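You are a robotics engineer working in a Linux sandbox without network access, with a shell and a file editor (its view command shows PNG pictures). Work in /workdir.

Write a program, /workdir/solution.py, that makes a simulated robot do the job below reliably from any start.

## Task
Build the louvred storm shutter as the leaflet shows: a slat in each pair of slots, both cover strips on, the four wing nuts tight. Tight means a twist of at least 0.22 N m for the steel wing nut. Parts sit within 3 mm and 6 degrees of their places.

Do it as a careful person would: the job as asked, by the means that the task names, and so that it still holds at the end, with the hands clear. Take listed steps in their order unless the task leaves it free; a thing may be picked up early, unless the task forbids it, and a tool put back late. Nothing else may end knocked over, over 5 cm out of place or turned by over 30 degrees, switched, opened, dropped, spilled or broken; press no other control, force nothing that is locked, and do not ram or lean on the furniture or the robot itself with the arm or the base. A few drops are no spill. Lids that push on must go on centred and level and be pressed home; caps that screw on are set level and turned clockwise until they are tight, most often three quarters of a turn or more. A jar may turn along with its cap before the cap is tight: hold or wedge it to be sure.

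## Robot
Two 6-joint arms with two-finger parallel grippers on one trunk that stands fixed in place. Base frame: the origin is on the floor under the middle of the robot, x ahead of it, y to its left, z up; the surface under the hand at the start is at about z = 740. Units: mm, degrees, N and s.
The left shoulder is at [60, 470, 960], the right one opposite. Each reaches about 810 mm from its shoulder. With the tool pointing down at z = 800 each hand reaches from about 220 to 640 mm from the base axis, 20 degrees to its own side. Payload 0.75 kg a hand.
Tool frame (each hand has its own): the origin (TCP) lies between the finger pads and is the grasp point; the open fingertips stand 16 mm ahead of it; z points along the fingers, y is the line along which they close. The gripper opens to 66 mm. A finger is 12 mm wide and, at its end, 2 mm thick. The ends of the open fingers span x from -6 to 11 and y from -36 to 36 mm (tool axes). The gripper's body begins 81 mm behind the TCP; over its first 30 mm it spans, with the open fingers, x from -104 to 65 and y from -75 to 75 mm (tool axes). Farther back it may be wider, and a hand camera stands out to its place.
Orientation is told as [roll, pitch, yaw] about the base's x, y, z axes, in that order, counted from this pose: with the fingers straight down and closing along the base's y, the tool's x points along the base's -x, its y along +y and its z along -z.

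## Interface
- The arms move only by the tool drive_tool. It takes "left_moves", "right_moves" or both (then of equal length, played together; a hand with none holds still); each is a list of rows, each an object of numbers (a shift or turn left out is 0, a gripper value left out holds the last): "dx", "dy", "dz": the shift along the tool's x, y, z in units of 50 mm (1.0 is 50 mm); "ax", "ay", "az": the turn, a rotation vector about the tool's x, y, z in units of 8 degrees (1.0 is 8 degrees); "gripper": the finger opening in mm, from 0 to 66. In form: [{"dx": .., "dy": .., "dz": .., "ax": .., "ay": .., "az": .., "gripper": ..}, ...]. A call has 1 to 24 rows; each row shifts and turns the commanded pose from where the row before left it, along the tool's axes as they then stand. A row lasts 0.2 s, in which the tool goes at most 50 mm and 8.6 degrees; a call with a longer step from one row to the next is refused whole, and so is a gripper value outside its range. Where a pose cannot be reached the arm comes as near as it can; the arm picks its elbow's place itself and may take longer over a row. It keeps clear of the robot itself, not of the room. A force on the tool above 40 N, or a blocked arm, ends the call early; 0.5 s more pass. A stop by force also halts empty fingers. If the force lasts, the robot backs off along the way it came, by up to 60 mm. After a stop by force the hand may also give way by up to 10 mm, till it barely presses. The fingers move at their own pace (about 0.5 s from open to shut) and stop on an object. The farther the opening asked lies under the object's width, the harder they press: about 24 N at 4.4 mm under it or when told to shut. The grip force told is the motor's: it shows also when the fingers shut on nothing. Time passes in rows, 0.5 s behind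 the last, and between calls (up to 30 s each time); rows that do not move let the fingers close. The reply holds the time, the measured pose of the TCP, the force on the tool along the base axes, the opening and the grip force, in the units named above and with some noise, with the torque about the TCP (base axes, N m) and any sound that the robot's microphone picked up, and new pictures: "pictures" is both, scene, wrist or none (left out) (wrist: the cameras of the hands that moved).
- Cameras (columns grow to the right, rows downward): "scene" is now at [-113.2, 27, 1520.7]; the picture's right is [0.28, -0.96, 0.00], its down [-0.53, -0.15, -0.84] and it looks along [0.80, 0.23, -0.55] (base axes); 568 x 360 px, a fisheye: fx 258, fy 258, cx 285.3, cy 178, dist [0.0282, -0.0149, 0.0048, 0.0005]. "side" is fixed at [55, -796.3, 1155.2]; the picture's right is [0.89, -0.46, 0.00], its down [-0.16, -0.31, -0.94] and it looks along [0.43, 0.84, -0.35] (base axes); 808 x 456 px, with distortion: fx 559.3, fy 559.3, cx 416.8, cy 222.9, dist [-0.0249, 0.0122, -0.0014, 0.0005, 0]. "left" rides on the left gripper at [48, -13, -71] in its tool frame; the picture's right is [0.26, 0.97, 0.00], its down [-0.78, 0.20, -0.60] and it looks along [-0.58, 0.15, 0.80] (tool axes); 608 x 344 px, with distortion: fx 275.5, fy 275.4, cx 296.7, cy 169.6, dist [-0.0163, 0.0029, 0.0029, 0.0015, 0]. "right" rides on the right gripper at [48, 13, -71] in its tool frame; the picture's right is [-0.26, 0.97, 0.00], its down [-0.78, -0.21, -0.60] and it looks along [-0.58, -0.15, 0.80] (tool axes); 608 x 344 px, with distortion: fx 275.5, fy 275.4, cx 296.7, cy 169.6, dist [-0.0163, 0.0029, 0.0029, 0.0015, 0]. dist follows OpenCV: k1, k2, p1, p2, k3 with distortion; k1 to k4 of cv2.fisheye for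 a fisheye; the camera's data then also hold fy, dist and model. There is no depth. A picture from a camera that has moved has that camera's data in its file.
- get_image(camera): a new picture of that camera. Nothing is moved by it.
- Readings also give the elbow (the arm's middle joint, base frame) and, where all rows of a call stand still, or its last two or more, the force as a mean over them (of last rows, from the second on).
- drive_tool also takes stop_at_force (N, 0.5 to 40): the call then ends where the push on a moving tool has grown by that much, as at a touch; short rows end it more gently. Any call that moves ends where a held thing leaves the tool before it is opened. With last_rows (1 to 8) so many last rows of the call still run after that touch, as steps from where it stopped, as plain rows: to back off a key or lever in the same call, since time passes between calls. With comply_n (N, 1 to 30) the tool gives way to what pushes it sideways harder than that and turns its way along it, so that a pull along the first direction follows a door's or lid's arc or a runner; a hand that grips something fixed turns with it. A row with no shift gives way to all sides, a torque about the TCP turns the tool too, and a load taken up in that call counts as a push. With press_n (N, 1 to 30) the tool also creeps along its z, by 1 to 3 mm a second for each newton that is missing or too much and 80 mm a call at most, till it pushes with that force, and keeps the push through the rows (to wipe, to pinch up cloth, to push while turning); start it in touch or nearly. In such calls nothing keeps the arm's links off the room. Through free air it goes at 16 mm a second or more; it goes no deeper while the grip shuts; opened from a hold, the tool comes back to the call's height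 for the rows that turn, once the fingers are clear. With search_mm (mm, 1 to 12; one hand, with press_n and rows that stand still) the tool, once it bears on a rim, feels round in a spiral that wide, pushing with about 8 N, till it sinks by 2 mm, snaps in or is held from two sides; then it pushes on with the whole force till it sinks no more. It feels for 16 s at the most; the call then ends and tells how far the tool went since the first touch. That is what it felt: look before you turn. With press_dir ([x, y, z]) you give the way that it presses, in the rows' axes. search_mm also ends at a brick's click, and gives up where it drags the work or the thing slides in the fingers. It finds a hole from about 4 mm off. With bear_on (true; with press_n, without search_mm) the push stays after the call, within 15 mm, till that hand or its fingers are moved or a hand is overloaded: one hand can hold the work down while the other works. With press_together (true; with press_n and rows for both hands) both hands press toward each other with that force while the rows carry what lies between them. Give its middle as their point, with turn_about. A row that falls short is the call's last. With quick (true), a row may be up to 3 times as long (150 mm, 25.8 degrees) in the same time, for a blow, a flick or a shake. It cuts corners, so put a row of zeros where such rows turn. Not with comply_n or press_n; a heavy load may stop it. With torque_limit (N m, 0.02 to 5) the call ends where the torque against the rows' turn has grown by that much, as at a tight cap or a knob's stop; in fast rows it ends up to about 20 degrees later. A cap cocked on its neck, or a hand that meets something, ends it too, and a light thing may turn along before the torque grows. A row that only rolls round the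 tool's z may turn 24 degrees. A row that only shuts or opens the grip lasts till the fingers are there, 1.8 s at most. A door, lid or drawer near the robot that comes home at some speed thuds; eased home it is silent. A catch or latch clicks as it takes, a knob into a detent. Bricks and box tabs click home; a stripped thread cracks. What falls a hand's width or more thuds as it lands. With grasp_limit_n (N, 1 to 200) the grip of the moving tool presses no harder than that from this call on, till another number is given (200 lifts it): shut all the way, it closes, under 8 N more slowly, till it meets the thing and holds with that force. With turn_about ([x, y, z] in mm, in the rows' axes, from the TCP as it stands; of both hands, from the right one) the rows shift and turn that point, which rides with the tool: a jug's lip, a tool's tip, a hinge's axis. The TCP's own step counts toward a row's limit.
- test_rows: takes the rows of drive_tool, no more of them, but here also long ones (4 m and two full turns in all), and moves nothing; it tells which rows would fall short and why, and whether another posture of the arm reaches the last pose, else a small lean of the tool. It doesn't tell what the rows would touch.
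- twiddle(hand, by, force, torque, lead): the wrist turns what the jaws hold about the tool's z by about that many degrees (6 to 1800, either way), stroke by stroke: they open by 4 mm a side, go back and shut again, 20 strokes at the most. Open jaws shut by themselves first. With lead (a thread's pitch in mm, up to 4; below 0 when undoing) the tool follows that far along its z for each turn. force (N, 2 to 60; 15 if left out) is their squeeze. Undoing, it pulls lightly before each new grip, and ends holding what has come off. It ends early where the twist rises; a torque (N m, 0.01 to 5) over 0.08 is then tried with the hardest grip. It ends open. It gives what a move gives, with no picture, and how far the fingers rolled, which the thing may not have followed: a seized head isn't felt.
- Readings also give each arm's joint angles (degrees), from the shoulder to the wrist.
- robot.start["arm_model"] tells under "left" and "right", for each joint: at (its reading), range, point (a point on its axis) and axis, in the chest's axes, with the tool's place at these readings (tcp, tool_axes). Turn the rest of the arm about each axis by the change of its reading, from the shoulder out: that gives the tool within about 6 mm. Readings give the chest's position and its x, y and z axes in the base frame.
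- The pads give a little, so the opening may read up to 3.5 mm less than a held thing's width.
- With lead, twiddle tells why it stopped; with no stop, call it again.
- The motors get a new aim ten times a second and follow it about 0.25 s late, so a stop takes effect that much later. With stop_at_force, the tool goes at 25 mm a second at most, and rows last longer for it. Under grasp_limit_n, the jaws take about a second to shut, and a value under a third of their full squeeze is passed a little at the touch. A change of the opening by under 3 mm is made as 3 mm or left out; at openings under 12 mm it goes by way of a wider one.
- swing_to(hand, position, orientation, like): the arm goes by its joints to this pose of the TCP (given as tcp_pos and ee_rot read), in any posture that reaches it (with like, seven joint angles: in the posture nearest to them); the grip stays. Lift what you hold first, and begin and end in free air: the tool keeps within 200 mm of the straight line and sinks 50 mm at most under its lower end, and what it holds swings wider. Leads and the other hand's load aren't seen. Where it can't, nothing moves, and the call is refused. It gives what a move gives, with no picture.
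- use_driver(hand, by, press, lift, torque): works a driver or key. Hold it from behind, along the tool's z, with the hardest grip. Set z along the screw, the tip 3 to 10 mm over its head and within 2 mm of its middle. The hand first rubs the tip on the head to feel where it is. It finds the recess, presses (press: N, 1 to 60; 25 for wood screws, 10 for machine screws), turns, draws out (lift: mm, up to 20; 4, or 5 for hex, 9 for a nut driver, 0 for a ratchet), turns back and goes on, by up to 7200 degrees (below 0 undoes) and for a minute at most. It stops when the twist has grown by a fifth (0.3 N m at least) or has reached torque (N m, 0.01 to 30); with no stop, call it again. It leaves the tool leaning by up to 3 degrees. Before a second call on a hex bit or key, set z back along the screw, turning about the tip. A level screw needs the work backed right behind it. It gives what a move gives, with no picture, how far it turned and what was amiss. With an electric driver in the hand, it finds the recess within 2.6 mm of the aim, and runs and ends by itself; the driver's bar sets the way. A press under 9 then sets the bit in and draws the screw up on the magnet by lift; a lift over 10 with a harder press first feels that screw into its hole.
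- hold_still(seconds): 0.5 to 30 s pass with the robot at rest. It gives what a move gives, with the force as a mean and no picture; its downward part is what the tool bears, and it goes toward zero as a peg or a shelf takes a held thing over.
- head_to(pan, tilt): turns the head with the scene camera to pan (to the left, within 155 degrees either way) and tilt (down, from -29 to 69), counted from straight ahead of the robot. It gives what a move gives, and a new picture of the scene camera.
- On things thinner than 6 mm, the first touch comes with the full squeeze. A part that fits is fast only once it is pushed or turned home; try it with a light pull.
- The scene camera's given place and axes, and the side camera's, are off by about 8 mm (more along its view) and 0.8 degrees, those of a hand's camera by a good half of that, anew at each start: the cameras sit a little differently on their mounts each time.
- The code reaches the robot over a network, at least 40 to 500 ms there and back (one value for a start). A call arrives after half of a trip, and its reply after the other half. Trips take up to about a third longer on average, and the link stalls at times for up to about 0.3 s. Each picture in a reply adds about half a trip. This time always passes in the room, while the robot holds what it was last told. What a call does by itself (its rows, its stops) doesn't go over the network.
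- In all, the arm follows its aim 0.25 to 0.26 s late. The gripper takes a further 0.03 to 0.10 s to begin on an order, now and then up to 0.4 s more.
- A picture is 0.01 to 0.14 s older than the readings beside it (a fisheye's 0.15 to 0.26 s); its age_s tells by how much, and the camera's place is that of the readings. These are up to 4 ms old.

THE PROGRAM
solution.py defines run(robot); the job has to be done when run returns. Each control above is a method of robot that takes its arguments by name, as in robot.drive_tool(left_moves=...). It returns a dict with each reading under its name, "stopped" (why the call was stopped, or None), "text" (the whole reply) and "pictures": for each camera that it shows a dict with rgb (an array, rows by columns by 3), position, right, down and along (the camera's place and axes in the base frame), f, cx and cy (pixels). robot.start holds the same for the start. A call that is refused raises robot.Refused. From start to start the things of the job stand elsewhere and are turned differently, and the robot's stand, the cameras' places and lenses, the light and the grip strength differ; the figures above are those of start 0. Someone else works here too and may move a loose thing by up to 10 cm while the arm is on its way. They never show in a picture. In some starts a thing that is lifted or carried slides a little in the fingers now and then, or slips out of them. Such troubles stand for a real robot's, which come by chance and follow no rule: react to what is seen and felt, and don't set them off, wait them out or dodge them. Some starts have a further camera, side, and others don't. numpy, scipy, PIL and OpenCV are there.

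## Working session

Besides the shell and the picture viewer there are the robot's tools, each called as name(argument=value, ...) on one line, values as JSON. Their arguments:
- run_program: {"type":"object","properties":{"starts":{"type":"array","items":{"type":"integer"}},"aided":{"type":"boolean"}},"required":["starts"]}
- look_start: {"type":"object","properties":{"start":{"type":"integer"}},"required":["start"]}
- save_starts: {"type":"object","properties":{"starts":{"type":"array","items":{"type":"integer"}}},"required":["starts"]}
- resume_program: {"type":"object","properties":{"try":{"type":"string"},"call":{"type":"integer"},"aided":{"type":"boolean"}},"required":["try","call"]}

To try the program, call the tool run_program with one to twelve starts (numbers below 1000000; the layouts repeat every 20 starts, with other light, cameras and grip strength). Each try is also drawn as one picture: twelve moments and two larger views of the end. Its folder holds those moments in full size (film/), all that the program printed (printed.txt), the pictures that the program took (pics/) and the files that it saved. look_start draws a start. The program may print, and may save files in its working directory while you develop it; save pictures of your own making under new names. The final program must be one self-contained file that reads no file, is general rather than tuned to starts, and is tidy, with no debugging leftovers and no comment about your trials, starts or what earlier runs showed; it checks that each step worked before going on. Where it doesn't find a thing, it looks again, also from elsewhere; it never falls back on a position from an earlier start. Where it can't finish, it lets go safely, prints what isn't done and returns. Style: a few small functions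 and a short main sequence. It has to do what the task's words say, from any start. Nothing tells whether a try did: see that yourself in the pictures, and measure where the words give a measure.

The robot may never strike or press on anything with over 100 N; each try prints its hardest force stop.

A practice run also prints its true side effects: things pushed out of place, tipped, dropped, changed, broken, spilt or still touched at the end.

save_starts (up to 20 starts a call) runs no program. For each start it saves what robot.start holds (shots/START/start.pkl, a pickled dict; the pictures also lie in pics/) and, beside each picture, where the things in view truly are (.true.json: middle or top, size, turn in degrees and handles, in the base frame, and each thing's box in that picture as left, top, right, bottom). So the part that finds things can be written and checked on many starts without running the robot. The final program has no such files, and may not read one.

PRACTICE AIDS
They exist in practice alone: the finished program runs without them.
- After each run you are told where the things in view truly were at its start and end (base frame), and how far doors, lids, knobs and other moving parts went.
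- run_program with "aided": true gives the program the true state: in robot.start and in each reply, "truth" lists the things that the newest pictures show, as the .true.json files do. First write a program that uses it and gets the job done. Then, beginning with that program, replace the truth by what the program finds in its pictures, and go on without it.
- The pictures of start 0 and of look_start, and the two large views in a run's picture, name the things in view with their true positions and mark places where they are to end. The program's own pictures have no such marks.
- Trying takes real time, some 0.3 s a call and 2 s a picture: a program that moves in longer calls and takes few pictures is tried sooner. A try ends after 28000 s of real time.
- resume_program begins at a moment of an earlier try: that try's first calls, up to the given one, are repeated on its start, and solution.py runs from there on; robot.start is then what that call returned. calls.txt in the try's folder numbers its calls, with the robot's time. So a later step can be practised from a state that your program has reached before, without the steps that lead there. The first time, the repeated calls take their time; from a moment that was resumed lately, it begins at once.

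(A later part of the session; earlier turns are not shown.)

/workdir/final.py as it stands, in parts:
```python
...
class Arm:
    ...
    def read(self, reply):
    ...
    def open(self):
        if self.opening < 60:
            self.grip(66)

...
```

```bash
cd /workdir; for s in 20 22 26 27 32 33 34 35 36 37 38 39; do echo "== $s"; grep -B3 "pull" runs/034_start$s/log.txt | grep -v "^--" | python -c "
import sys,re
L=sys.stdin.read().splitlines()
for i,l in enumerate(L):
    if ' pull ' in l:
        def f(x):
            m=re.findall(r'\[([^\]]*)\]',x); return [[float(v) for v in k.split()] for k in m[1:]]
        try:
            a,b,c=f(L[i-3]),f(L[i-2]),f(L[i-1])
            print(l, '| press',a[0][:3],a[1][2],'| turn',b[0][:3],b[1],'| up',c[1])
        except Exception as e: print(l,'?')
"; done
```

```text
== 20
[1117] pull 9.2 63.1 | press [-0.43, 0.35, 3.43] 3.3 | turn [-0.8, -0.74, 3.21] [3.8, -1.7, 0.5] | up [0.2, -0.7, -2.0]
[1124] pull 3.73 61.37 | press [-0.97, 0.62, 1.73] 2.3 | turn [-1.36, -0.18, 1.48] [2.1, -1.3, 0.8] | up [1.3, -0.8, -7.9]
[1140] pull 3.86 61.52 | press [0.04, 0.25, 2.93] 1.0 | turn [-0.52, -0.34, 1.63] [0.9, -1.0, -0.7] | up [-3.1, 0.8, -8.5]
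[1158] pull 4.93 61.81 | press [-0.27, -0.53, 1.73] 5.5 | turn [0.03, -0.93, 1.92] [3.2, -1.4, -1.9] | up [2.2, -0.9, -7.1]
[1167] pull 7.36 61.91 | press [0.91, 0.33, 2.18] 5.7 | turn [0.17, 0.88, 2.02] [-1.1, 1.1, -2.0] | up [-0.3, 0.1, -7.4]
[1185] pull 2.57 62.53 | press [-0.73, -0.47, 2.57] 2.0 | turn [-0.59, -1.1, 2.64] [3.7, -2.4, -1.7] | up [-0.6, -1.5, -10.1]
[1194] pull 4.41 63.06 | press [0.99, -0.28, 3.03] 6.1 | turn [1.12, -0.19, 3.17] [1.8, -2.5, -3.9] | up [-3.5, -1.1, -8.8]
[1237] pull 0.25 62.62 | press [0.05, -0.35, 2.7] 6.7 | turn [0.31, -0.38, 2.73] [1.5, -1.7, 1.5] | up [3.9, -1.5, -8.0]
[1473] pull 0.34 62.51 | press [-0.01, -0.38, 3.0] 3.6 | turn [-0.73, -0.09, 2.61] [-4.5, -3.4, 8.2] | up [5.2, 4.7, -9.3]
[1854] pull 1.45 62.79 | press [-0.37, -0.23, 2.29] 7.6 | turn [-0.2, 0.04, 2.52] [-3.0, 2.1, 4.5] | up [4.4, -2.4, -8.8]
[3039] pull 0.96 61.73 | press [-0.79, 0.9, 1.95] 3.4 | turn [-0.59, -0.12, 1.63] [0.5, -0.1, 3.7] | up [0.2, 0.2, -9.1]
== 22
[999] pull 0.35 62.87 | press [-0.26, 0.8, 3.04] 6.2 | turn [0.21, 0.65, 2.82] [-0.3, 1.8, 0.0] | up [9.9, -6.9, -7.7]
[1387] pull 0.72 62.45 | press [-0.8, -0.84, 2.07] 6.8 | turn [-0.09, -1.22, 2.05] [1.0, 1.4, 1.6] | up [7.1, 2.6, -7.2]
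== 26
[865] pull 0.31 63.67 | press [0.57, -0.36, 3.69] 5.6 | turn [1.15, -0.31, 3.57] [-6.2, -6.0, 3.3] | up [3.8, 2.9, -3.7]
[1235] pull 13.63 63.81 | press [-3.26, -1.72, 3.38] 2.8 | turn [-2.17, -2.44, 3.66] [-4.9, -2.4, 1.4] | up [5.0, 2.3, -0.8]
[1252] pull 0.23 62.86 | press [0.12, -0.4, 2.82] 3.4 | turn [0.75, -0.41, 2.71] [-4.6, -1.6, 0.8] | up [5.5, 1.7, -8.3]
[1478] pull 3.49 62.91 | press [0.64, 1.1, 2.73] 5.8 | turn [0.29, 0.39, 2.82] [-3.2, -4.5, 2.7] | up [0.3, -0.3, -9.6]
[1482] pull -0.07 62.95 | press [0.42, 0.78, 2.87] 7.4 | turn [0.56, -0.11, 2.86] [-3.1, -6.7, 2.2] | up [0.8, 1.6, -9.3]
== 27
[912] pull -0.2 61.91 | press [-0.76, 0.33, 1.7] 3.5 | turn [-1.1, -0.41, 1.66] [-7.6, -6.7, 1.7] | up [2.2, 3.0, -6.3]
[1150] pull 1.6 62.49 | press [0.11, -0.08, 2.22] 5.1 | turn [0.28, -0.31, 2.15] [4.3, 1.1, 0.8] | up [3.9, 0.8, -7.5]
[1316] pull 0.16 62.96 | press [-0.17, 0.77, 3.53] 7.9 | turn [-0.04, 0.08, 3.46] [-0.7, -0.9, 1.7] | up [-1.3, 1.5, -7.7]
[1484] pull 0.35 63.22 | press [0.03, -0.24, 3.8] 12.9 | turn [0.31, -0.41, 3.77] [-4.4, -5.2, 12.0] | up [3.9, 2.4, -12.8]
== 32
[952] pull 3.64 62.67 | press [-0.03, -0.42, 2.71] 9.1 | turn [-0.25, -0.79, 2.65] [-2.3, 1.5, 4.5] | up [2.2, -1.7, -7.6]
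[962] pull 7.32 62.69 | press [0.22, -0.49, 2.69] 1.5 | turn [0.18, -0.52, 2.67] [2.1, -1.8, 3.5] | up [-3.6, 1.6, -8.2]
[980] pull 1.2 62.89 | press [-0.39, -1.03, 2.88] -2.8 | turn [-0.21, -1.42, 2.87] [0.7, -2.1, 1.6] | up [4.6, -4.0, -8.1]
== 33
[908] pull 2.02 61.77 | press [-1.07, 0.52, 3.73] 1.1 | turn [-0.32, 0.68, 1.76] [0.2, 0.6, -2.4] | up [1.1, -1.7, -8.5]
[926] pull 1.52 62.23 | press [0.16, -0.34, 2.25] 3.7 | turn [-0.71, 0.61, 2.22] [-1.5, 1.0, -2.5] | up [1.6, -1.1, -8.5]
[1114] pull 0.26 63.23 | press [-0.21, -1.09, 3.43] 5.4 | turn [0.03, -0.92, 3.22] [-4.7, -3.3, 2.0] | up [1.1, 2.5, -9.4]
[1440] pull 0.19 62.7 | press [0.65, 0.14, 2.65] 8.2 | turn [1.16, -0.41, 2.7] [-2.0, 2.6, 2.8] | up [2.7, -3.6, -12.5]
== 34
[952] pull 10.8 64.09 | press [1.64, -2.54, 3.54] 3.1 | turn [2.15, -1.98, 3.77] [2.1, -2.1, 0.9] | up [5.9, -3.8, -0.9]
[964] pull 0.27 63.63 | press [-0.4, -0.43, 3.3] 6.8 | turn [-0.11, -0.75, 3.31] [0.9, -0.7, 2.8] | up [4.1, -2.9, -7.5]
[1776] pull -0.32 63.36 | press [0.25, -0.39, 2.9] 5.6 | turn [0.68, -0.75, 2.98] [-2.1, -2.9, 2.5] | up [4.1, 2.6, -4.7]
== 35
[1004] pull 5.18 62.6 | press [0.22, -0.36, 2.52] 5.5 | turn [0.59, -0.53, 2.39] [2.7, -2.2, 0.4] | up [-4.3, 2.8, -8.5]
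[1022] pull 0.71 63.13 | press [-0.95, -0.03, 3.05] -2.2 | turn [-0.03, -0.71, 2.93] [0.8, -1.3, -7.2] | up [3.3, -2.7, -8.8]
[1306] pull 1.99 62.53 | press [0.43, 0.44, 2.72] 6.9 | turn [-0.19, 0.28, 2.29] [0.8, 0.3, 2.6] | up [-0.7, -1.0, -7.8]
[1461] pull 1.95 63.13 | press [-0.11, 0.05, 3.2] 7.8 | turn [0.32, 0.08, 2.98] [0.8, 1.5, 1.4] | up [1.8, 1.9, -7.5]
[1682] pull 1.0 62.59 | press [1.36, -1.48, 2.62] 6.3 | turn [0.76, 0.51, 2.4] [-2.2, -4.3, 3.9] | up [0.9, 2.3, -9.2]
== 36
[976] pull 9.5 62.05 | press [0.59, 0.01, 2.1] 8.7 | turn [0.68, -0.33, 2.04] [-1.1, 0.6, 1.2] | up [-0.3, -0.5, -7.8]
[982] pull 2.46 61.94 | press [0.25, 0.17, 2.16] 4.2 | turn [0.49, -0.4, 1.92] [-0.5, 0.6, 2.4] | up [1.1, -0.8, -7.5]
[1000] pull 4.76 62.48 | press [-0.75, -0.32, 2.83] -4.1 | turn [0.24, -1.09, 2.46] [0.9, -1.7, -3.4] | up [0.0, -1.5, -9.9]
[1018] pull 18.12 63.49 | press [0.67, -1.01, 3.98] -5.3 | turn [1.37, -0.88, 3.47] [4.8, -5.0, -2.9] | up [-1.7, -0.9, -8.0]
[1036] pull 8.08 64.12 | press [0.72, 1.27, 4.06] 6.3 | turn [-0.15, 0.99, 4.1] [-4.4, 5.2, -6.6] | up [2.3, -2.5, -9.3]
[1054] pull 5.95 64.98 | press [-0.17, -1.1, 4.77] 5.1 | turn [0.42, -1.66, 4.96] [-0.8, 1.1, -3.0] | up [-0.6, -0.1, -8.7]
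[1072] pull 8.01 65.19 | press [1.42, 0.38, 5.1] 6.4 | turn [0.65, 0.49, 5.18] [-0.2, 0.5, -5.9] | up [-1.7, 0.0, -8.5]
[1086] pull 14.26 65.3 | press [-0.1, 0.37, 5.83] 0.5 | turn [-0.27, -0.16, 5.28] [-7.8, 6.3, -4.4] | up [-2.4, 2.3, -7.8]
[1140] pull 0.62 64.64 | press [-2.9, 0.33, 5.21] 18.2 | turn [-2.72, -0.89, 4.62] [-0.4, -1.3, 18.2] | up [0.5, -0.9, 1.8]
[1311] pull 0.21 62.48 | press [0.25, 0.0, 2.79] 5.2 | turn [0.02, -0.16, 2.47] [0.2, 0.6, 0.0] | up [1.8, 2.3, -9.1]
[1666] pull 0.22 62.52 | press [-0.08, 0.41, 2.64] 6.7 | turn [-0.26, 0.29, 2.55] [-1.4, -4.3, 2.0] | up [3.4, 6.1, -9.2]
[1834] pull 6.63 61.89 | press [-1.14, 1.32, 3.49] 10.2 | turn [-0.8, 0.58, 1.87] [0.9, 2.5, 2.1] | up [0.0, 0.2, -1.4]
[1846] pull 0.34 61.49 | press [0.44, -0.0, 1.81] 6.2 | turn [-0.37, 0.5, 1.47] [3.3, 3.2, -1.0] | up [3.5, 4.9, -12.1]
== 37
[956] pull 0.94 62.73 | press [0.53, 0.34, 2.75] 5.8 | turn [0.57, 0.79, 2.78] [0.7, -0.4, 2.6] | up [1.5, -0.9, -8.0]
[1104] pull 0.12 62.87 | press [-0.01, 0.28, 2.9] 0.7 | turn [-0.44, 0.04, 2.96] [-3.6, -4.5, 0.1] | up [5.2, 6.0, -6.4]
[1364] pull 2.02 62.8 | press [-0.81, 0.73, 3.03] 9.6 | turn [1.34, -1.04, 2.77] [-5.0, 4.6, 8.4] | up [3.8, -2.9, -10.2]
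[1372] pull 6.21 61.43 | press [0.07, 1.76, 2.7] 8.3 | turn [0.52, 1.94, 1.4] [-2.4, 1.0, 5.0] | up [0.3, -0.8, -0.8]
== 38
[905] pull 3.05 62.56 | press [-0.46, -0.04, 2.14] 5.5 | turn [-0.42, -0.41, 2.35] [1.2, -0.7, 2.9] | up [-0.2, -1.1, -8.1]
[923] pull 0.19 62.44 | press [0.03, -0.2, 2.25] 3.8 | turn [0.53, -0.75, 2.23] [1.1, -0.4, -2.5] | up [2.5, -0.7, -9.7]
[1167] pull 4.31 61.71 | press [1.78, 0.57, 2.12] 4.5 | turn [2.43, 3.33, 1.12] [3.5, 0.7, 1.5] | up [-0.2, 0.4, -1.4]
[1173] pull 5.27 60.5 | press [0.42, 1.46, 1.04] 0.3 | turn [1.76, 1.79, -0.08] [2.8, 1.8, 0.6] | up [0.4, -0.1, -2.2]
[1178] pull 4.91 60.64 | press [0.35, 0.67, -0.19] 1.4 | turn [1.72, 2.14, 0.06] [4.2, 1.9, -0.2] | up [-0.4, -1.2, -2.2]
[1187] pull 5.22 60.69 | press [1.31, 1.23, 0.22] 0.0 | turn [2.24, 2.77, 0.11] [4.1, 1.0, -1.1] | up [-0.1, 0.4, -1.8]
[1205] pull 5.16 60.15 | press [0.16, 1.45, 2.04] 4.4 | turn [0.48, 2.13, -0.43] [3.6, 1.4, -0.9] | up [-0.2, -0.3, -1.2]
[1209] pull 6.62 60.17 | press [0.89, 0.33, -0.29] -0.2 | turn [1.71, 2.91, -0.41] [4.3, 1.7, -1.2] | up [0.6, -0.9, -1.1]
[1224] pull 8.25 61.09 | press [0.58, 0.17, 0.63] 4.6 | turn [2.81, 0.62, 0.51] [3.6, 1.0, -0.7] | up [2.1, 0.4, -1.1]
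[1232] pull 1.53 57.3 | press [-0.21, 0.12, 0.44] 7.6 | turn [2.02, -0.64, -3.28] [3.8, 1.8, -1.0] | up [-0.5, 0.5, -1.8]
[1358] pull 2.17 59.35 | press [-0.26, 0.4, 0.67] 5.6 | turn [-1.78, -1.07, -1.23] [-2.7, -2.7, 4.9] | up [0.7, 1.0, -1.7]
[1368] pull 4.44 60.87 | press [0.85, 0.32, 0.58] 5.7 | turn [0.7, -1.35, 0.29] [-4.1, -1.7, 2.9] | up [0.1, -0.2, -1.4]
[1378] pull 4.96 61.05 | press [2.12, -0.9, 3.67] 7.3 | turn [1.23, -1.46, 0.47] [-4.6, -2.2, 2.3] | up [0.2, -0.5, -1.7]
[1384] pull 4.62 59.66 | press [0.55, 0.07, -0.54] 2.8 | turn [0.16, -1.07, -0.92] [-2.0, -2.1, -0.3] | up [-0.1, 0.2, -1.7]
[1394] pull 5.81 59.63 | press [-0.67, 0.68, -1.28] 1.3 | turn [-1.45, -1.41, -0.95] [-2.5, -2.8, -0.2] | up [1.1, 0.8, -1.8]
[1400] pull 6.39 59.48 | press [-0.32, 0.02, 0.56] 0.2 | turn [-1.24, -0.9, -1.1] [-1.8, -1.8, 0.9] | up [0.0, 0.6, -1.1]
[1410] pull 6.02 59.87 | press [0.56, -0.27, 1.04] 1.5 | turn [0.33, -1.67, -0.71] [-2.1, -1.8, 0.1] | up [-0.2, 0.5, -1.6]
[1415] pull 5.47 60.19 | press [-1.4, -0.6, -2.14] 0.2 | turn [0.6, -2.44, -0.39] [-1.6, -3.8, 0.9] | up [-0.7, 0.2, -2.6]
== 39
```

```bash
cd /workdir; ls runs/034_start35 | grep -v "^sk" | head -50; for s in 20 22 26 27 32 33 34 35 36 37 38; do echo "== $s"; python - <<E
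import re
L=open('runs/034_start$s/log.txt').read().splitlines()
out=[];n=0;last=''
for i,l in enumerate(L):
    if ' arc ' in l: n=0; out.append(l)
    elif ' swing ' in l: n+=1; last=l; why=L[i-1][:90] if 'STOP' in L[i-1] else ''
    elif 'on stud' in l:
        if n: out.append(f'   {n} swings; last {last[last.find("swing"):]} | {"torque" if "torque" in why else why[-40:]}'); n=0
        p=l.split(']')[2].split(); out.append('   stud z %s yaw %s share %s'%(p[0],p[1],p[3]))
    elif 'FAILED' in l and 'nut' in l: out.append(l[:130])
    elif 'checkpoint step1' in l and len(l.split()[2])>5: out.append(l)
    elif '] wing ' in l: out.append(l[:60])
print('\n'.join(out))
E
done > /tmp/o.txt; wc /tmp/o.txt; head -150 /tmp/o.txt
```

```text
calls.txt
film
film.png
log.txt
pics
presurvey0.pkl
presurvey1.pkl
presurvey2.pkl
presurvey3.pkl
printed.txt
solution.py
step0.pkl
step1.pkl
step10.pkl
step11.pkl
step12.pkl
step13.pkl
step2.pkl
step3.pkl
step4.pkl
step5.pkl
step6.pkl
step7.pkl
step8.pkl
step9.pkl
survey0.pkl
survey1.pkl
survey2.pkl
survey3.pkl
trace.txt
  524  5857 30955 /tmp/o.txt
== 20
[1210] FAILED fit_nut (108, 120) the wing nut does not catch its thread
   stud z 62.95 yaw 20.92 share 0.96
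[1247] arc left 70 [-0.  0. -1.]
[1284] FAILED fit_nut (108, 120) the left arm is stopped: stopped in row 20 (left hand): the arm was blocked; the commanded pose i
   4 swings; last swing 69 [ 1.94  0.27  1.02 -0.23  0.08 -0.54] 15.6 15.5 32.1 0.04 [ 2.9 -2.6 -0.6] | 
   stud z 59.4 yaw 176.24 share 0.77
[1357] arc left 70 [-0.  0. -1.]
   4 swings; last swing 59 [-4.19 -1.12 -0.26  0.42 -0.64 -1.14] 33.4 14.9 32.2 -0.04 [-2.4  1.9 -0.6] | torque
   stud z 55.17 yaw 38.46 share 0.91
[1402] wing left 20 [-17.   0.   3.   0.   0.  -0.] 3.5 1.26
[1425] checkpoint step10 1425
   stud z 62.62 yaw 30.27 share 0.88
[1484] arc right 19 [ 0.17  0.7  -0.69]
   30 swings; last swing 1 [1.   0.87 0.51 0.57 0.36 0.57] 34.6 34.6 32.5 -0.18 [-2.2 -1.7 -1.1] | torque
   stud z 56.42 yaw 154.76 share 0.86
[1664] wing left 12 [ 13.72   0.     6.32  64.51  -0.   168.
[1693] arc right 19 [ 0.17  0.7  -0.69]
   7 swings; last swing 9 [-7.66  1.21 -1.93 -0.55 -0.79  0.29] 2.4 2.5 31.8 0.05 [ 0.  -1.7  2.3] | torque
   stud z 56.38 yaw 47.46 share 0.63
[1762] wing right 16 [-13.72   0.     6.32   0.   -42.    -0
[1787] checkpoint step11 1787
   stud z 62.31 yaw 170.06 share 0.91
[1864] arc left 70 [-0.  0. -1.]
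   9 swings; last swing 2 [-1.21  2.91  0.51 -0.76 -0.25 -0.51] 31.9 22.9 20.8 0.59 [-6.3  3.4  8. ] | torque
   stud z 55.08 yaw 152.86 share 1.0
[1937] wing left 20 [-17.   0.   3.   0.  -0. 180.] 3.5 0.34
[1973] arc left 70 [-0.  0. -1.]
   1 swings; last swing 0 [-0.87  1.64  1.25 -0.12 -0.13  1.4 ] 16.6 16.2 32.1 -0.07 [-0.7  0.1  3.5] | torque
   stud z 54.59 yaw 146.62 share 0.89
   stud z 55.14 yaw 145.94 share 0.84
[1994] wing left 20 [-17.   0.   3.   0.  -0. 180.] 3.5 0.34
[2023] arc left 70 [-0.  0. -1.]
   1 swings; last swing 1 [-0.17  1.4   1.16 -0.21 -0.11  1.8 ] 16.1 16.1 31.4 -0.06 [-1.4 -0.3  3.2] | torque
   stud z 55.28 yaw 141.3 share 0.98
   stud z 54.94 yaw 140.1 share 0.86
[2046] wing left 20 [-17.   0.   3.   0.  -0. 180.] 3.5 0.34
[2076] arc left 70 [-0.  0. -1.]
   1 swings; last swing 2 [ 0.02  1.09 -0.1  -0.48  0.07  1.  ] 15.4 15.8 32.0 -0.04 [-1.6  1.7  2.9] | torque
   stud z 54.57 yaw 140.11 share 0.93
[2099] wing left 20 [-17.   0.   3.   0.  -0. 180.] 3.5 0.34
[2132] arc left 70 [-0.  0. -1.]
   1 swings; last swing 2 [ 0.11  1.29  0.17 -0.29 -0.05  1.4 ] 15.4 15.8 32.1 -0.06 [-2.1  1.4  5.1] | torque
   stud z 54.76 yaw 139.89 share 0.9
[2155] wing left 20 [-17.   0.   3.   0.  -0. 180.] 3.5 0.34
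[2185] arc left 70 [-0.  0. -1.]
   1 swings; last swing 2 [ 0.66  1.56 -0.4  -0.31  0.18 -1.7 ] 15.2 15.6 32.3 -0.05 [-0.7  0.7  3.3] | torque
   stud z 55.08 yaw 139.26 share 0.9
[2206] wing left 20 [-17.   0.   3.   0.  -0. 180.] 3.5 0.34
[2236] FAILED fit_nut (-108, 120) the wing nut does not get tight
   stud z 54.59 yaw 138.83 share 0.95
[2307] arc left 70 [-0.  0. -1.]
   1 swings; last swing 3 [-0.23  1.16  0.58 -0.28  0.04  0.61] 15.6 16.1 32.5 -0.06 [-0.7  0.   2.6] | torque
   stud z 55.12 yaw 137.82 share 0.97
[2325] wing left 20 [-17.   0.   3.   0.  -0. 180.] 3.5 0.34
[2355] arc left 70 [-0.  0. -1.]
   1 swings; last swing 4 [ 0.13  2.24  0.5  -0.53 -0.01 -1.6 ] 15.4 16.2 32.1 0.07 [-0.8  0.1  2.3] | torque
   stud z 55.34 yaw 136.66 share 0.9
[2373] wing left 20 [-17.   0.   3.   0.  -0. 180.] 3.5 0.34
[2406] arc left 70 [-0.  0. -1.]
   1 swings; last swing 1 [ 1.18  1.74 -0.02 -0.26 -0.04  0.09] 15.1 15.2 31.6 0.02 [-0.3 -0.4  4.8] | torque
   stud z 54.89 yaw 135.76 share 0.93
[2427] wing left 20 [-17.   0.   3.   0.  -0. 180.] 3.5 0.34
[2458] arc left 70 [-0.  0. -1.]
   1 swings; last swing 1 [ 0.9   1.66 -0.02 -0.22  0.04 -1.9 ] 15.0 15.0 32.3 0.02 [-1.1  0.7  4.2] | torque
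   stud z 54.59 yaw 135.95 share 0.94
[2481] wing left 20 [-17.   0.   3.   0.  -0. 180.] 3.5 0.34
[2510] arc left 70 [-0.  0. -1.]
   1 swings; last swing 1 [-0.12  1.79  0.35 -0.28 -0.35  0.38] 15.4 15.4 32.3 -0.04 [-1.2  0.   4.7] | torque
   stud z 55.32 yaw 135.71 share 0.85
[2531] wing left 20 [-17.   0.   3.   0.  -0. 180.] 3.5 0.34
[2561] arc left 70 [-0.  0. -1.]
   1 swings; last swing 1 [ 1.    1.39 -0.62 -0.15  0.17 -0.3 ] 15.0 15.0 31.8 -0.01 [-1.   0.5  5.5] | torque
   stud z 54.81 yaw 134.51 share 0.9
[2586] wing left 20 [-17.   0.   3.   0.  -0. 180.] 3.5 0.34
[2621] FAILED fit_nut (-108, 120) the wing nut does not get tight
   stud z 56.2 yaw 130.9 share 0.65
[2692] arc left 70 [-0.  0. -1.]
   1 swings; last swing 1 [ 0.38  1.97  0.45 -0.16 -0.22 -0.41] 15.4 15.4 32.0 -0.01 [0.5 0.3 5. ] | torque
   stud z 54.67 yaw 134.21 share 0.95
   stud z 54.91 yaw 134.28 share 0.95
[2717] wing left 20 [-17.   0.   3.   0.  -0. 180.] 3.5 0.35
[2749] arc left 70 [-0.  0. -1.]
   1 swings; last swing 1 [ 0.27  1.67 -0.53 -0.16  0.15  0.2 ] 15.0 15.0 31.8 0.0 [-1.9  0.6  4.2] | torque
   stud z 54.37 yaw 134.25 share 0.89
[2772] wing left 20 [-17.   0.   3.   0.  -0. 180.] 3.5 0.35
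[2803] arc left 70 [-0.  0. -1.]
   1 swings; last swing 1 [ 2.27  1.49  0.57 -0.05  0.17 -0.09] 15.4 15.1 32.1 -0.03 [-0.8 -0.7  3.2] | torque
   stud z 55.45 yaw 134.23 share 0.87
[2825] wing left 20 [-17.   0.   3.   0.  -0. 180.] 3.5 0.34
[2860] arc left 70 [-0.  0. -1.]
   1 swings; last swing 1 [ 0.14  0.75 -0.44 -0.17 -0.07  0.49] 15.1 15.1 31.2 -0.04 [-1.  -1.1  5.1] | torque
   stud z 54.52 yaw 133.35 share 0.9
[2880] wing left 20 [-17.   0.   3.   0.  -0. 180.] 3.5 0.35
[2909] arc left 70 [-0.  0. -1.]
   1 swings; last swing 1 [-0.21  1.58  0.94 -0.09 -0.17  0.9 ] 15.4 15.4 32.6 -0.04 [-1.3 -0.5  4. ] | torque
   stud z 54.8 yaw 133.33 share 0.95
[2927] wing left 20 [-17.   0.   3.   0.  -0. 180.] 3.5 0.35
[2959] arc left 70 [-0.  0. -1.]
   1 swings; last swing 1 [ 1.03  1.05 -0.16  0.01  0.    1.4 ] 15.0 15.1 32.6 -0.02 [-1.7  0.4  4.4] | torque
   stud z 54.85 yaw 133.64 share 0.93
[2979] wing left 20 [-17.   0.   3.   0.  -0. 180.] 3.5 0.35
[3008] checkpoint step12 3008
   stud z 62.41 yaw 110.94 share 0.96
[3050] arc right 70 [-0. -0. -1.]
[3098] FAILED fit_nut (-108, -120) the right arm is stopped: stopped in row 10 (right hand): the arm was blocked; the commanded po
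   6 swings; last swing 69 [ 1.9  -0.88 -4.05  0.25  0.04 -1.13] 15.8 15.7 31.9 0.07 [-0.9 -0.6  3.8] | 
   stud z 59.18 yaw 133.78 share 0.83
[3170] arc right 70 [-0. -0. -1.]
[3207] FAILED fit_nut (-108, -120) the right arm is stopped: stopped in row 11 (right hand): the arm was blocked; the commanded po
   4 swings; last swing 69 [-0.85 -1.79  1.36  0.24 -0.27 -0.6 ] 16.2 15.5 32.5 0.07 [-0.4  0.1  1.7] | 
   stud z 55.72 yaw 74.05 share 0.77
[3277] arc right 70 [-0. -0. -1.]
   2 swings; last swing 5 [-0.43  0.89 -0.3  -0.49  0.17 -1.  ] 33.6 15.2 32.3 -0.09 [-0.1 -0.3  5.3] | d): the held thing left the tool; the co
   stud z 55.0 yaw 142.94 share 0.84
[3308] wing right 20 [-17.   0.   3.   0.  -0. 180.] 3.5 0.6
[3332] checkpoint step13 3332
== 22
   stud z 62.2 yaw 139.31 share 0.94
[1012] arc left 16 [ 0.72 -0.05 -0.69]
   36 swings; last swing 13 [-0.41  0.98  0.78 -0.89  0.04 -1.01] 14.8 14.0 33.1 -0.07 [-0.2  1.6  3.8] | torque
   stud z 55.34 yaw 145.88 share 0.84
[1231] wing left 9 [ 13.72   0.     6.32  64.51  -0.   168.0
[1255] arc left 16 [ 0.72 -0.05 -0.69]
   1 swings; last swing 12 [-2.85  0.96  0.44  0.52 -0.36  0.84] 15.2 13.3 32.6 0.02 [-0.9  0.5  3.6] | torque
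   stud z 54.6 yaw 145.05 share 0.9
[1276] wing left 9 [ 13.72   0.     6.32  64.51  -0.   168.0
[1300] arc left 16 [ 0.72 -0.05 -0.69]
   1 swings; last swing 3 [-0.47  0.81 -0.7  -0.99  0.23 -0.99] 15.2 14.8 32.6 -0.14 [ 1.   0.5 -3.1] | torque
   stud z 54.74 yaw 148.68 share 0.94
[1321] wing left 12 [ 13.72   0.     6.32  64.51  -0.   168.
[1348] checkpoint step10 1348
   stud z 62.54 yaw 30.24 share 0.87
[1399] arc right 27 [ 0.11  0.65 -0.75]
   9 swings; last swing 1 [ 0.23 -1.02  0.18 -0.81 -0.15 -1.24] 33.5 33.5 32.5 -0.23 [-1.1  1.1 -0.1] | torque
   stud z 60.09 yaw 0.51 share 0.89
[1470] arc right 27 [ 0.11  0.65 -0.75]
   6 swings; last swing 1 [ 0.65 -0.6   0.02 -1.1  -0.37 -0.8 ] 33.9 33.9 32.2 -0.25 [-2.1  0.7 -2.4] | torque
   stud z 58.68 yaw 162.77 share 0.8
[1528] arc right 27 [ 0.11  0.65 -0.75]
   4 swings; last swing 15 [-1.24 -1.19  1.65  0.87  0.06  1.04] 34.3 34.3 32.9 -0.09 [-0.4 -1.2  3.1] | torque
   stud z 57.39 yaw 118.4 share 0.91
[1576] wing right 16 [ -0.    -0.    10.35 -32.85 -32.85 -85
[1608] arc right 27 [ 0.11  0.65 -0.75]
   5 swings; last swing 16 [-0.08 -0.56 -0.33 -0.48  0.35  0.4 ] 33.9 14.8 33.0 -0.1 [-3.2 -1.9  3.8] | torque
   stud z 55.71 yaw 40.54 share 0.89
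[1652] wing right 20 [-15.08   0.     5.1    0.   -28.    -0
[1681] FAILED fit_nut (108, -120) the right arm is stopped: stopped in row 1 (right hand): the force on the tool passed its limit 
   stud z 56.84 yaw 42.73 share 0.66
[1754] arc right 27 [ 0.11  0.65 -0.75]
```

```bash
cd /workdir; awk -F'[][]' '$2>=968 && $2<=1022' runs/034_start36/trace.txt | cut -c1-220; grep -E "^\[(97[0-9]|98[0-9])\]" runs/034_start36/log.txt | cut -c1-150; sed -n 1,5p runs/034_start36/calls.txt | cut -c1-200;  grep -E "^ *(976|1018)[ .:]" runs/034_start36/calls.txt | cut -c1-700
```

```text
[968] l n1 gNone q[-43.1 61.83 32.15 -1.1 88.27 -30.64] e[-0.01 -0.03 -1.03 -0. 0.67 -0.01] p[ 94.5 122.6 89.3] low69 F[-1.6 2.9 0.2] M[-0.05, -0.03, 0.01] o2.4
[969] l n1 gNone q[-43.12 61.9 32.03 -1.05 88.23 -30.67] e[-0.02 0.08 -1.25 0.05 0.73 -0.02] p[ 94.8 122.3 89.2] low69 F[ 1. -1.4 -0.2] M[0.0, 0.0, -0.04] o2.4
[970] l n1 gNone q[-43.13 61.87 32.12 -1.05 88.18 -30.67] e[-0.01 -0.03 -1.26 0. 0.78 -0.01] p[ 94.7 122.3 89.1] low69 F[-1.1 0.5 0.8] M[0.03, -0.01, 0.0] o2.4
[971] l n1 gNone q[-43.13 61.87 32.13 -1.05 88.17 -30.67] e[ 0. 0.01 -1.35 0. 0.86 0. ] p[ 94.7 122.3 89. ] low69 F[-0.8 0.7 -0.2] M[-0.01, 0.0, -0.02] o2.4
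[972] l n1 gNone q[-43.13 61.84 32.22 -1.05 88.11 -30.68] e[-0.01 -0.03 -1.36 0. 0.91 -0.01] p[ 94.6 122.3 88.9] low69 F[-0.4 1.6 0.2] M[0.01, 0.02, -0.05] o2.4
[973] l n1 gNone q[-43.15 61.91 32.07 -1.06 88.18 -30.69] e[-0.01 0.08 -1.6 0. 1.08 -0.02] p[ 94.6 122.1 88.9] low69 F[-0.8 1.5 0.8] M[0.02, 0.02, -0.05] o2.4
[974] l n5 gNone q[-43.11 61.68 33.78 -1.01 86.61 -30.73] e[-0.1 -1.06 0.08 0.19 -0.2 -0.19] p[ 94.5 123. 82.3] low62 F[ 0.7 -1. 8.7] M[0.15, 0.09, 0.06] o2.4
[975] l n12 gNone q[-43.25 62.44 32.3 1.26 88.28 -0.89] e[-0.02 -0.17 -0.23 -0.04 0.16 -0.28] p[ 97.5 129. 82.3] low62 F[-1.1 0.6 1.2] M[0.07, 0.01, 0.01] o2.4
[976] l n3 gNone q[-43.42 62.81 29.75 1.26 90.46 -0.8 ] e[-0.16 1.43 -1.37 0. 0.93 0.09] p[ 97.3 126.9 91.8] low72 F[-0.3 -0.5 -7.8] M[0.09, -0.16, 0.04] o2.4
[977] l n4 gNone q[-43.07 62.01 33.12 -1.06 87.26 -30.39] e[-0.28 1. 0.05 0.25 -0.45 0.49] p[ 94.3 123.4 82.4] low62 F[ 7.2 -4.7 -4.7] M[0.05, 0.1, -0.08] o2.4
[978] l n1 gNone q[-43.16 61.87 32.89 -1.03 87.77 -30.59] e[-0.08 0.86 0.57 0.03 -0.24 0.3 ] p[ 93.4 123.2 85.1] low65 F[ 0.8 -1.2 -7.6] M[0.03, 0.09, -0.04] o2.4
[979] l n1 gNone q[-43.18 61.87 32.91 -0.98 87.66 -30.61] e[-0.42 0. 0.6 0.05 -0.13 -0.02] p[ 93.6 123. 85. ] low65 F[-1.3 0.3 -7.8] M[0.14, 0.08, -0.06] o2.4
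[980] l n3 gNone q[-43.09 62.07 33. -1.07 87.32 -30.61] e[-0.17 -0.82 -0.71 0.2 0.51 0.01] p[ 94.3 123.2 82.4] low62 F[-4.1 4.9 4.2] M[0.02, -0.15, 0.0] o2.4
[981] l n12 gNone q[-43.26 62.55 32.09 1.24 88.48 -1.09] e[-0.03 -0.06 -0.44 -0.05 0.36 -0.48] p[ 97.3 129. 82.2] low62 F[-0.5 0.6 2.4] M[0.05, 0.0, 0.07] o2.4
[982] l n3 gNone q[-43.33 62.47 31.78 1.35 89.07 -0.95] e[-0.07 0.97 0.88 0.1 -0.66 0.15] p[ 96.6 129.2 84.7] low64 F[ 1.1 -0.8 -7.5] M[-0.02, -0.1, 0.02] o2.4
[983] l n4 gNone q[-43.09 63.19 30.77 -1. 88.94 -30.33] e[-0.39 1.6 -1.16 0.3 0.65 0.48] p[ 94.7 123.1 82.7] low62 F[ 3.3 -3.9 -2.7] M[0.06, 0.01, -0.03] o2.4
[984] l n1 gNone q[-43.09 63.18 30.78 -1. 88.93 -30.43] e[-0.43 1.59 -1.15 -0. 0.65 0.38] p[ 94.7 123.1 82.7] low62 F[ 4.5 -4.6 -1.8] M[0.11, 0.07, -0.02] o2.4
[985] l n1 gNone q[-43.09 63.05 31.03 -1.02 88.8 -30.73] e[-0.53 1.56 -1. -0.01 0.62 0.18] p[ 94.5 123.2 82.7] low62 F[-1.1 -0.6 -6.9] M[0.01, 0.0, -0.08] o2.4
[986] l n1 gNone q[-43.05 62.69 31.74 -1.14 88.26 -30.78] e[-0.59 1.1 -0.19 -0.12 -0.02 -0.05] p[ 94.5 123.2 82.7] low62 F[ 5.3 -5.7 -3. ] M[0.06, 0.09, 0.0] o2.4
[987] l n1 gNone q[-43.06 62.58 31.94 -1.13 88.17 -30.58] e[-0.01 0.99 0.77 0.01 -0.41 -0.23] p[ 94.3 123.3 82.8] low62 F[ 1.5 -1.2 -7.3] M[-0.04, 0.04, 0.03] o2.4
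[988] l n1 gNone q[-43.09 62.27 32.55 -1.03 87.71 -30.52] e[-0.43 0.68 1.48 0.1 -0.98 0.06] p[ 94.3 123.3 82.7] low62 F[ 5.3 -6.1 -6. ] M[0.08, 0.08, 0.03] o2.4
[989] l n1 gNone q[-43.1 62.85 31.34 -1.01 88.7 -30.44] e[-0.54 -0.42 0.37 0.03 -0.07 0.08] p[ 94.2 123.4 83.2] low63 F[-3.6 3.4 -6.8] M[0.02, 0.09, 0.03] o2.4
[990] l n1 gNone q[-43.09 63.02 31.06 -1. 88.81 -30.43] e[-0.63 1.43 -0.86 0. 0.53 0.01] p[ 94.5 123.3 82.9] low62 F[-0.3 -2.1 -7.5] M[-0.01, 0.09, -0.05] o2.4
[991] l n1 gNone q[-43.1 62.93 31.24 -0.96 88.63 -30.54] e[-0.74 1.44 -0.79 0.05 0.45 0.27] p[ 94.6 123.2 82.9] low62 F[ 4. -6.6 -5.1] M[0.05, 0.12, -0.05] o2.4
[992] l n1 gNone q[-43.04 62.29 32.5 -1.12 87.69 -30.57] e[-0.78 0.9 0.57 0.18 -0.6 -0.02] p[ 94.6 123.3 82.9] low63 F[ 4.3 -4.9 -5.7] M[0.06, 0.09, 0.02] o2.4
[993] l n1 gNone q[-43.11 62.3 32.36 -0.94 87.92 -30.55] e[-0.07 -0.97 1.19 0.17 -0.66 0.02] p[ 94.3 123.4 83.4] low63 F[-3.3 3.3 -8. ] M[-0.05, -0.11, -0.04] o2.4
[994] l n1 gNone q[-43.11 62.91 30.91 -1.1 89.01 -30.55] e[-0.45 -0.45 -0.26 0.2 0.44 -0.01] p[ 94.2 122.8 84.8] low64 F[-5.5 4.3 -7.6] M[0.07, -0.18, -0.03] o2.4
[995] l n1 gNone q[-43.11 63.1 30.49 -1.1 89.24 -30.55] e[-0.55 1.51 -1.44 0. 0.96 0. ] p[ 94.5 122.6 85. ] low65 F[ 1.4 -1.7 -8.8] M[0.08, -0.12, -0.03] o2.4
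[996] l n1 gNone q[-43.07 63.05 30.9 -1.08 88.67 -30.51] e[-0.61 1.56 -1.13 0.02 0.49 0.04] p[ 95.2 122.5 83.4] low63 F[ 4.8 -5.7 -7.4] M[0.05, 0.11, 0.01] o2.4
[997] l n1 gNone q[-43.05 62.68 31.65 -1.12 88.15 -30.58] e[-0.69 1.29 -0.28 -0.04 -0.14 -0.07] p[ 95.1 122.7 83.3] low63 F[ 4.6 -6.4 -7.8] M[0.07, 0.11, 0.01] o2.4
[998] l n2 gNone q[-43.04 62.66 31.72 -1.16 88.19 -30.47] e[-0.23 -0.07 -0.88 -0.01 0.82 -0.03] p[ 94.8 122.9 83.2] low63 F[ 1.5 -2.1 -4.1] M[0.09, 0.02, -0.01] o2.4
[999] l n12 gNone q[-43.27 62.39 32.31 1.36 88.12 -0.91] e[-0.14 -0.8 0.92 0.05 -0.57 -0.4 ] p[ 98.1 128.7 82.7] low62 F[ 0.9 -1.7 -3.4] M[0.07, 0.02, 0.07] o2.4
[1000] l n3 gNone q[-43.31 62.17 31.84 1.26 89.11 -0.73] e[-0.04 0.83 0.72 -0.1 -0.26 0.19] p[ 96.8 128.9 87.5] low67 F[ 0. -1.5 -9.9] M[-0.03, -0.22, 0.02] o2.4
[1001] l n4 gNone q[-43.09 61.5 33.7 -1.04 86.97 -30.11] e[-0.3 1.2 -0.77 0.27 -0.05 0.7 ] p[ 94.2 123.4 84.6] low64 F[ 8.1 -6.7 -7.8] M[0.06, 0.02, -0.08] o2.4
[1002] l n1 gNone q[-43.11 61.23 34.19 -1. 86.66 -30.53] e[-0.02 0.93 -0.28 0.04 -0.66 0.28] p[ 94. 123.5 84.8] low65 F[ 4. -4.4 -8.9] M[-0.08, -0.05, -0.09] o2.4
[1003] l n1 gNone q[-43.2 61.04 34.13 -0.91 86.96 -30.53] e[-0.49 0.73 0.42 0.09 -0.47 -0. ] p[ 93.3 123.3 87.1] low67 F[ 5.2 -6.4 -7.1] M[0.12, 0.09, -0.05] o2.4
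[1004] l n1 gNone q[-43.07 61.06 34.74 -1.03 86.14 -30.48] e[-0.45 -0.91 0.6 0.27 -1.17 0.05] p[ 94.2 123.7 83.7] low63 F[ 3.9 -3.7 -8.8] M[0.0, -0.06, -0.04] o2.4
[1005] l n1 gNone q[-43.1 61.07 34.32 -1.14 86.72 -30.51] e[-0.03 -1. 0.61 -0.1 -0.69 -0.03] p[ 93.5 123.5 85.8] low66 F[-1.2 1.3 -6.8] M[0.0, -0.09, -0.04] o2.4
[1006] l n1 gNone q[-43.1 61.14 34.2 -1.14 86.78 -30.51] e[-0. -1.03 0.48 -0. -0.54 -0. ] p[ 93.6 123.4 85.7] low65 F[ 3.4 -2.9 -6.2] M[0.03, 0.01, -0.04] o2.4
[1007] l n1 gNone q[-43.2 60.93 33.7 -1.2 87.79 -30.52] e[-0.11 -0.2 -0.01 -0.07 0.37 -0.02] p[ 91.9 123.2 90.6] low70 F[-1.3 1.5 -8. ] M[-0.01, -0.08, -0.03] o2.4
[1008] l n1 gNone q[-43.11 61.25 33.66 -1.24 87.39 -30.53] e[-0.39 -0.73 -0.82 -0.04 0.38 -0. ] p[ 93.1 123.2 87.5] low67 F[ 0.8 -1.3 -6.4] M[0.02, 0.07, -0.02] o2.4
[1009] l n1 gNone q[-43.06 60.94 34.82 -1.18 86.23 -30.56] e[-0.45 0.63 0.24 0.06 -0.8 -0.04] p[ 93.7 123.6 84.6] low64 F[ 3.4 -5.2 -10.6] M[0.0, -0.17, 0.01] o2.4
[1010] l n1 gNone q[-43.16 60.85 34.43 -1.14 86.83 -30.58] e[-0.1 -1.12 0.72 0.04 -0.48 -0.01] p[ 92.8 123.2 87.5] low67 F[-1.6 1.5 -6.4] M[-0.07, -0.11, -0.03] o2.4
[1011] l n1 gNone q[-43.15 60.89 34.19 -1.19 87.13 -30.56] e[-0.43 -1.19 0.47 -0.05 -0.19 0.02] p[ 92.7 123.3 88.4] low68 F[-3. 0.6 -7.2] M[-0.08, -0.18, 0.0] o2.4
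[1012] l n1 gNone q[-43.08 60.9 34.6 -1.23 86.56 -30.58] e[-0.46 -1.27 0.41 -0.04 -0.57 -0.02] p[ 93.3 123.5 86.1] low66 F[ 3.7 -4. -3.1] M[0.13, 0.08, -0.03] o2.4
[1013] l n1 gNone q[-43.08 60.79 34.78 -1.23 86.5 -30.59] e[-0.01 -1.48 1.06 -0. -0.82 -0. ] p[ 93.1 123.6 86.3] low66 F[-2.7 2.1 -7.2] M[0.0, -0.18, -0.01] o2.4
[1014] l n1 gNone q[-43.07 60.95 34.41 -1.28 86.79 -30.58] e[ 0.01 -1.42 0.79 -0.05 -0.62 0.01] p[ 93.1 123.5 86.6] low66 F[ 0.4 0. -6.4] M[-0.04, -0.1, -0.01] o2.4
[1015] l n1 gNone q[-43.08 60.92 34.47 -1.28 86.76 -30.58] e[-0.01 -1.06 0.76 -0. -0.55 -0.01] p[ 93. 123.5 86.6] low66 F[-0.4 0.8 -7.6] M[-0.06, -0.03, -0.02] o2.4
[1016] l n4 gNone q[-43.12 61.36 34.06 -1.06 86.75 -30.64] e[-0.14 -0.89 -0.91 -0.02 0.61 -0.15] p[ 93.7 123.3 84.2] low64 F[-1.4 1.4 -5.3] M[0.02, 0.03, 0.01] o2.4
[1017] l n12 gNone q[-43.22 61.63 33.63 1.16 87.56 -0.87] e[-0.04 -0.26 -0.32 -0.14 0.14 -0.31] p[ 96.9 129.5 83.7] low63 F[ 4.8 -5. -2.9] M[0.04, 0.04, 0.06] o2.4
[1018] l n3 gNone q[-43.5 61.26 30.89 1.06 90.57 -0.89] e[-0.28 0.71 -1.58 -0.1 1.77 -0.01] p[ 95.3 126.6 101.8] low82 F[-1.7 -0.9 -8. ] M[0.2, -0.24, 0.03] o2.7
[1019] l n4 gNone q[-43.22 62.37 31.08 -0.94 89.13 -30.37] e[-0.26 0.11 -1.65 0.38 1.27 0.66] p[ 94. 122.3 89.4] low69 F[-0.1 -0.8 -6.7] M[0.05, -0.11, -0.05] o2.4
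[1020] l n1 gNone q[-43.2 62.04 31.42 -1.18 89.45 -31.15] e[ 0.01 0.85 -1.31 0.14 1.58 -0.12] p[ 92.3 122.9 91.2] low71 F[-1.6 0.9 -9.2] M[-0.04, -0.07, -0.03] o2.4
[1021] l n1 gNone q[-43.1 62.13 32.38 -1.1 88.1 -30.93] e[ 0.1 0.1 -0.35 0.08 0.33 -0.36] p[ 93.8 123.3 85.2] low65 F[ 7.9 -5.9 -5.9] M[0.04, 0.03, 0.05] o2.4
[1022] l n1 gNone q[-43.25 62.25 31.16 -1.08 89.56 -30.9 ] e[ 0.31 1.06 -1.23 0.02 1.44 0.03] p[ 92.3 122.7 90.4] low70 F[-0.9 1.1 -8.8] M[0.04, -0.19, 0.03] o2.4
[973] mouth None False [ 0.8  -0.88  2.68 -0.05 -0.23 -0.04]
[974] carry [ 0.59  0.01  2.1  -0.05 -0.33  0.1 ] [ 0.7 -1.   8.7]
[975] carry [ 0.68 -0.33  2.04  0.12 -0.14 -0.04] [-1.1  0.6  1.2]
[976] carry [ 1.19 -1.78  2.5  -0.01 -0.   -0.25] [-0.3 -0.5 -7.8]
[976] pull 9.5 62.05
[979] mouth None True [-0.41 -0.13 -1.25  0.16 -0.04 -0.14]
[980] carry [ 0.25  0.17  2.16  0.06 -0.04 -0.03] [-4.1  4.9  4.2]
[981] carry [ 0.49 -0.4   1.92  0.13 -0.04  0.15] [-0.5  0.6  2.4]
[982] carry [-0.74 -0.32 -4.54  0.1   0.19 -0.22] [ 1.1 -0.8 -7.5]
[982] pull 2.46 61.94
1 2.7 s drive_tool
2 5.8 s drive_tool
3 7.2 s head_to
4 12.8 s drive_tool
5 14.0 s hold_still
976 1830.2 s drive_tool
1018 1880.3 s drive_tool
```

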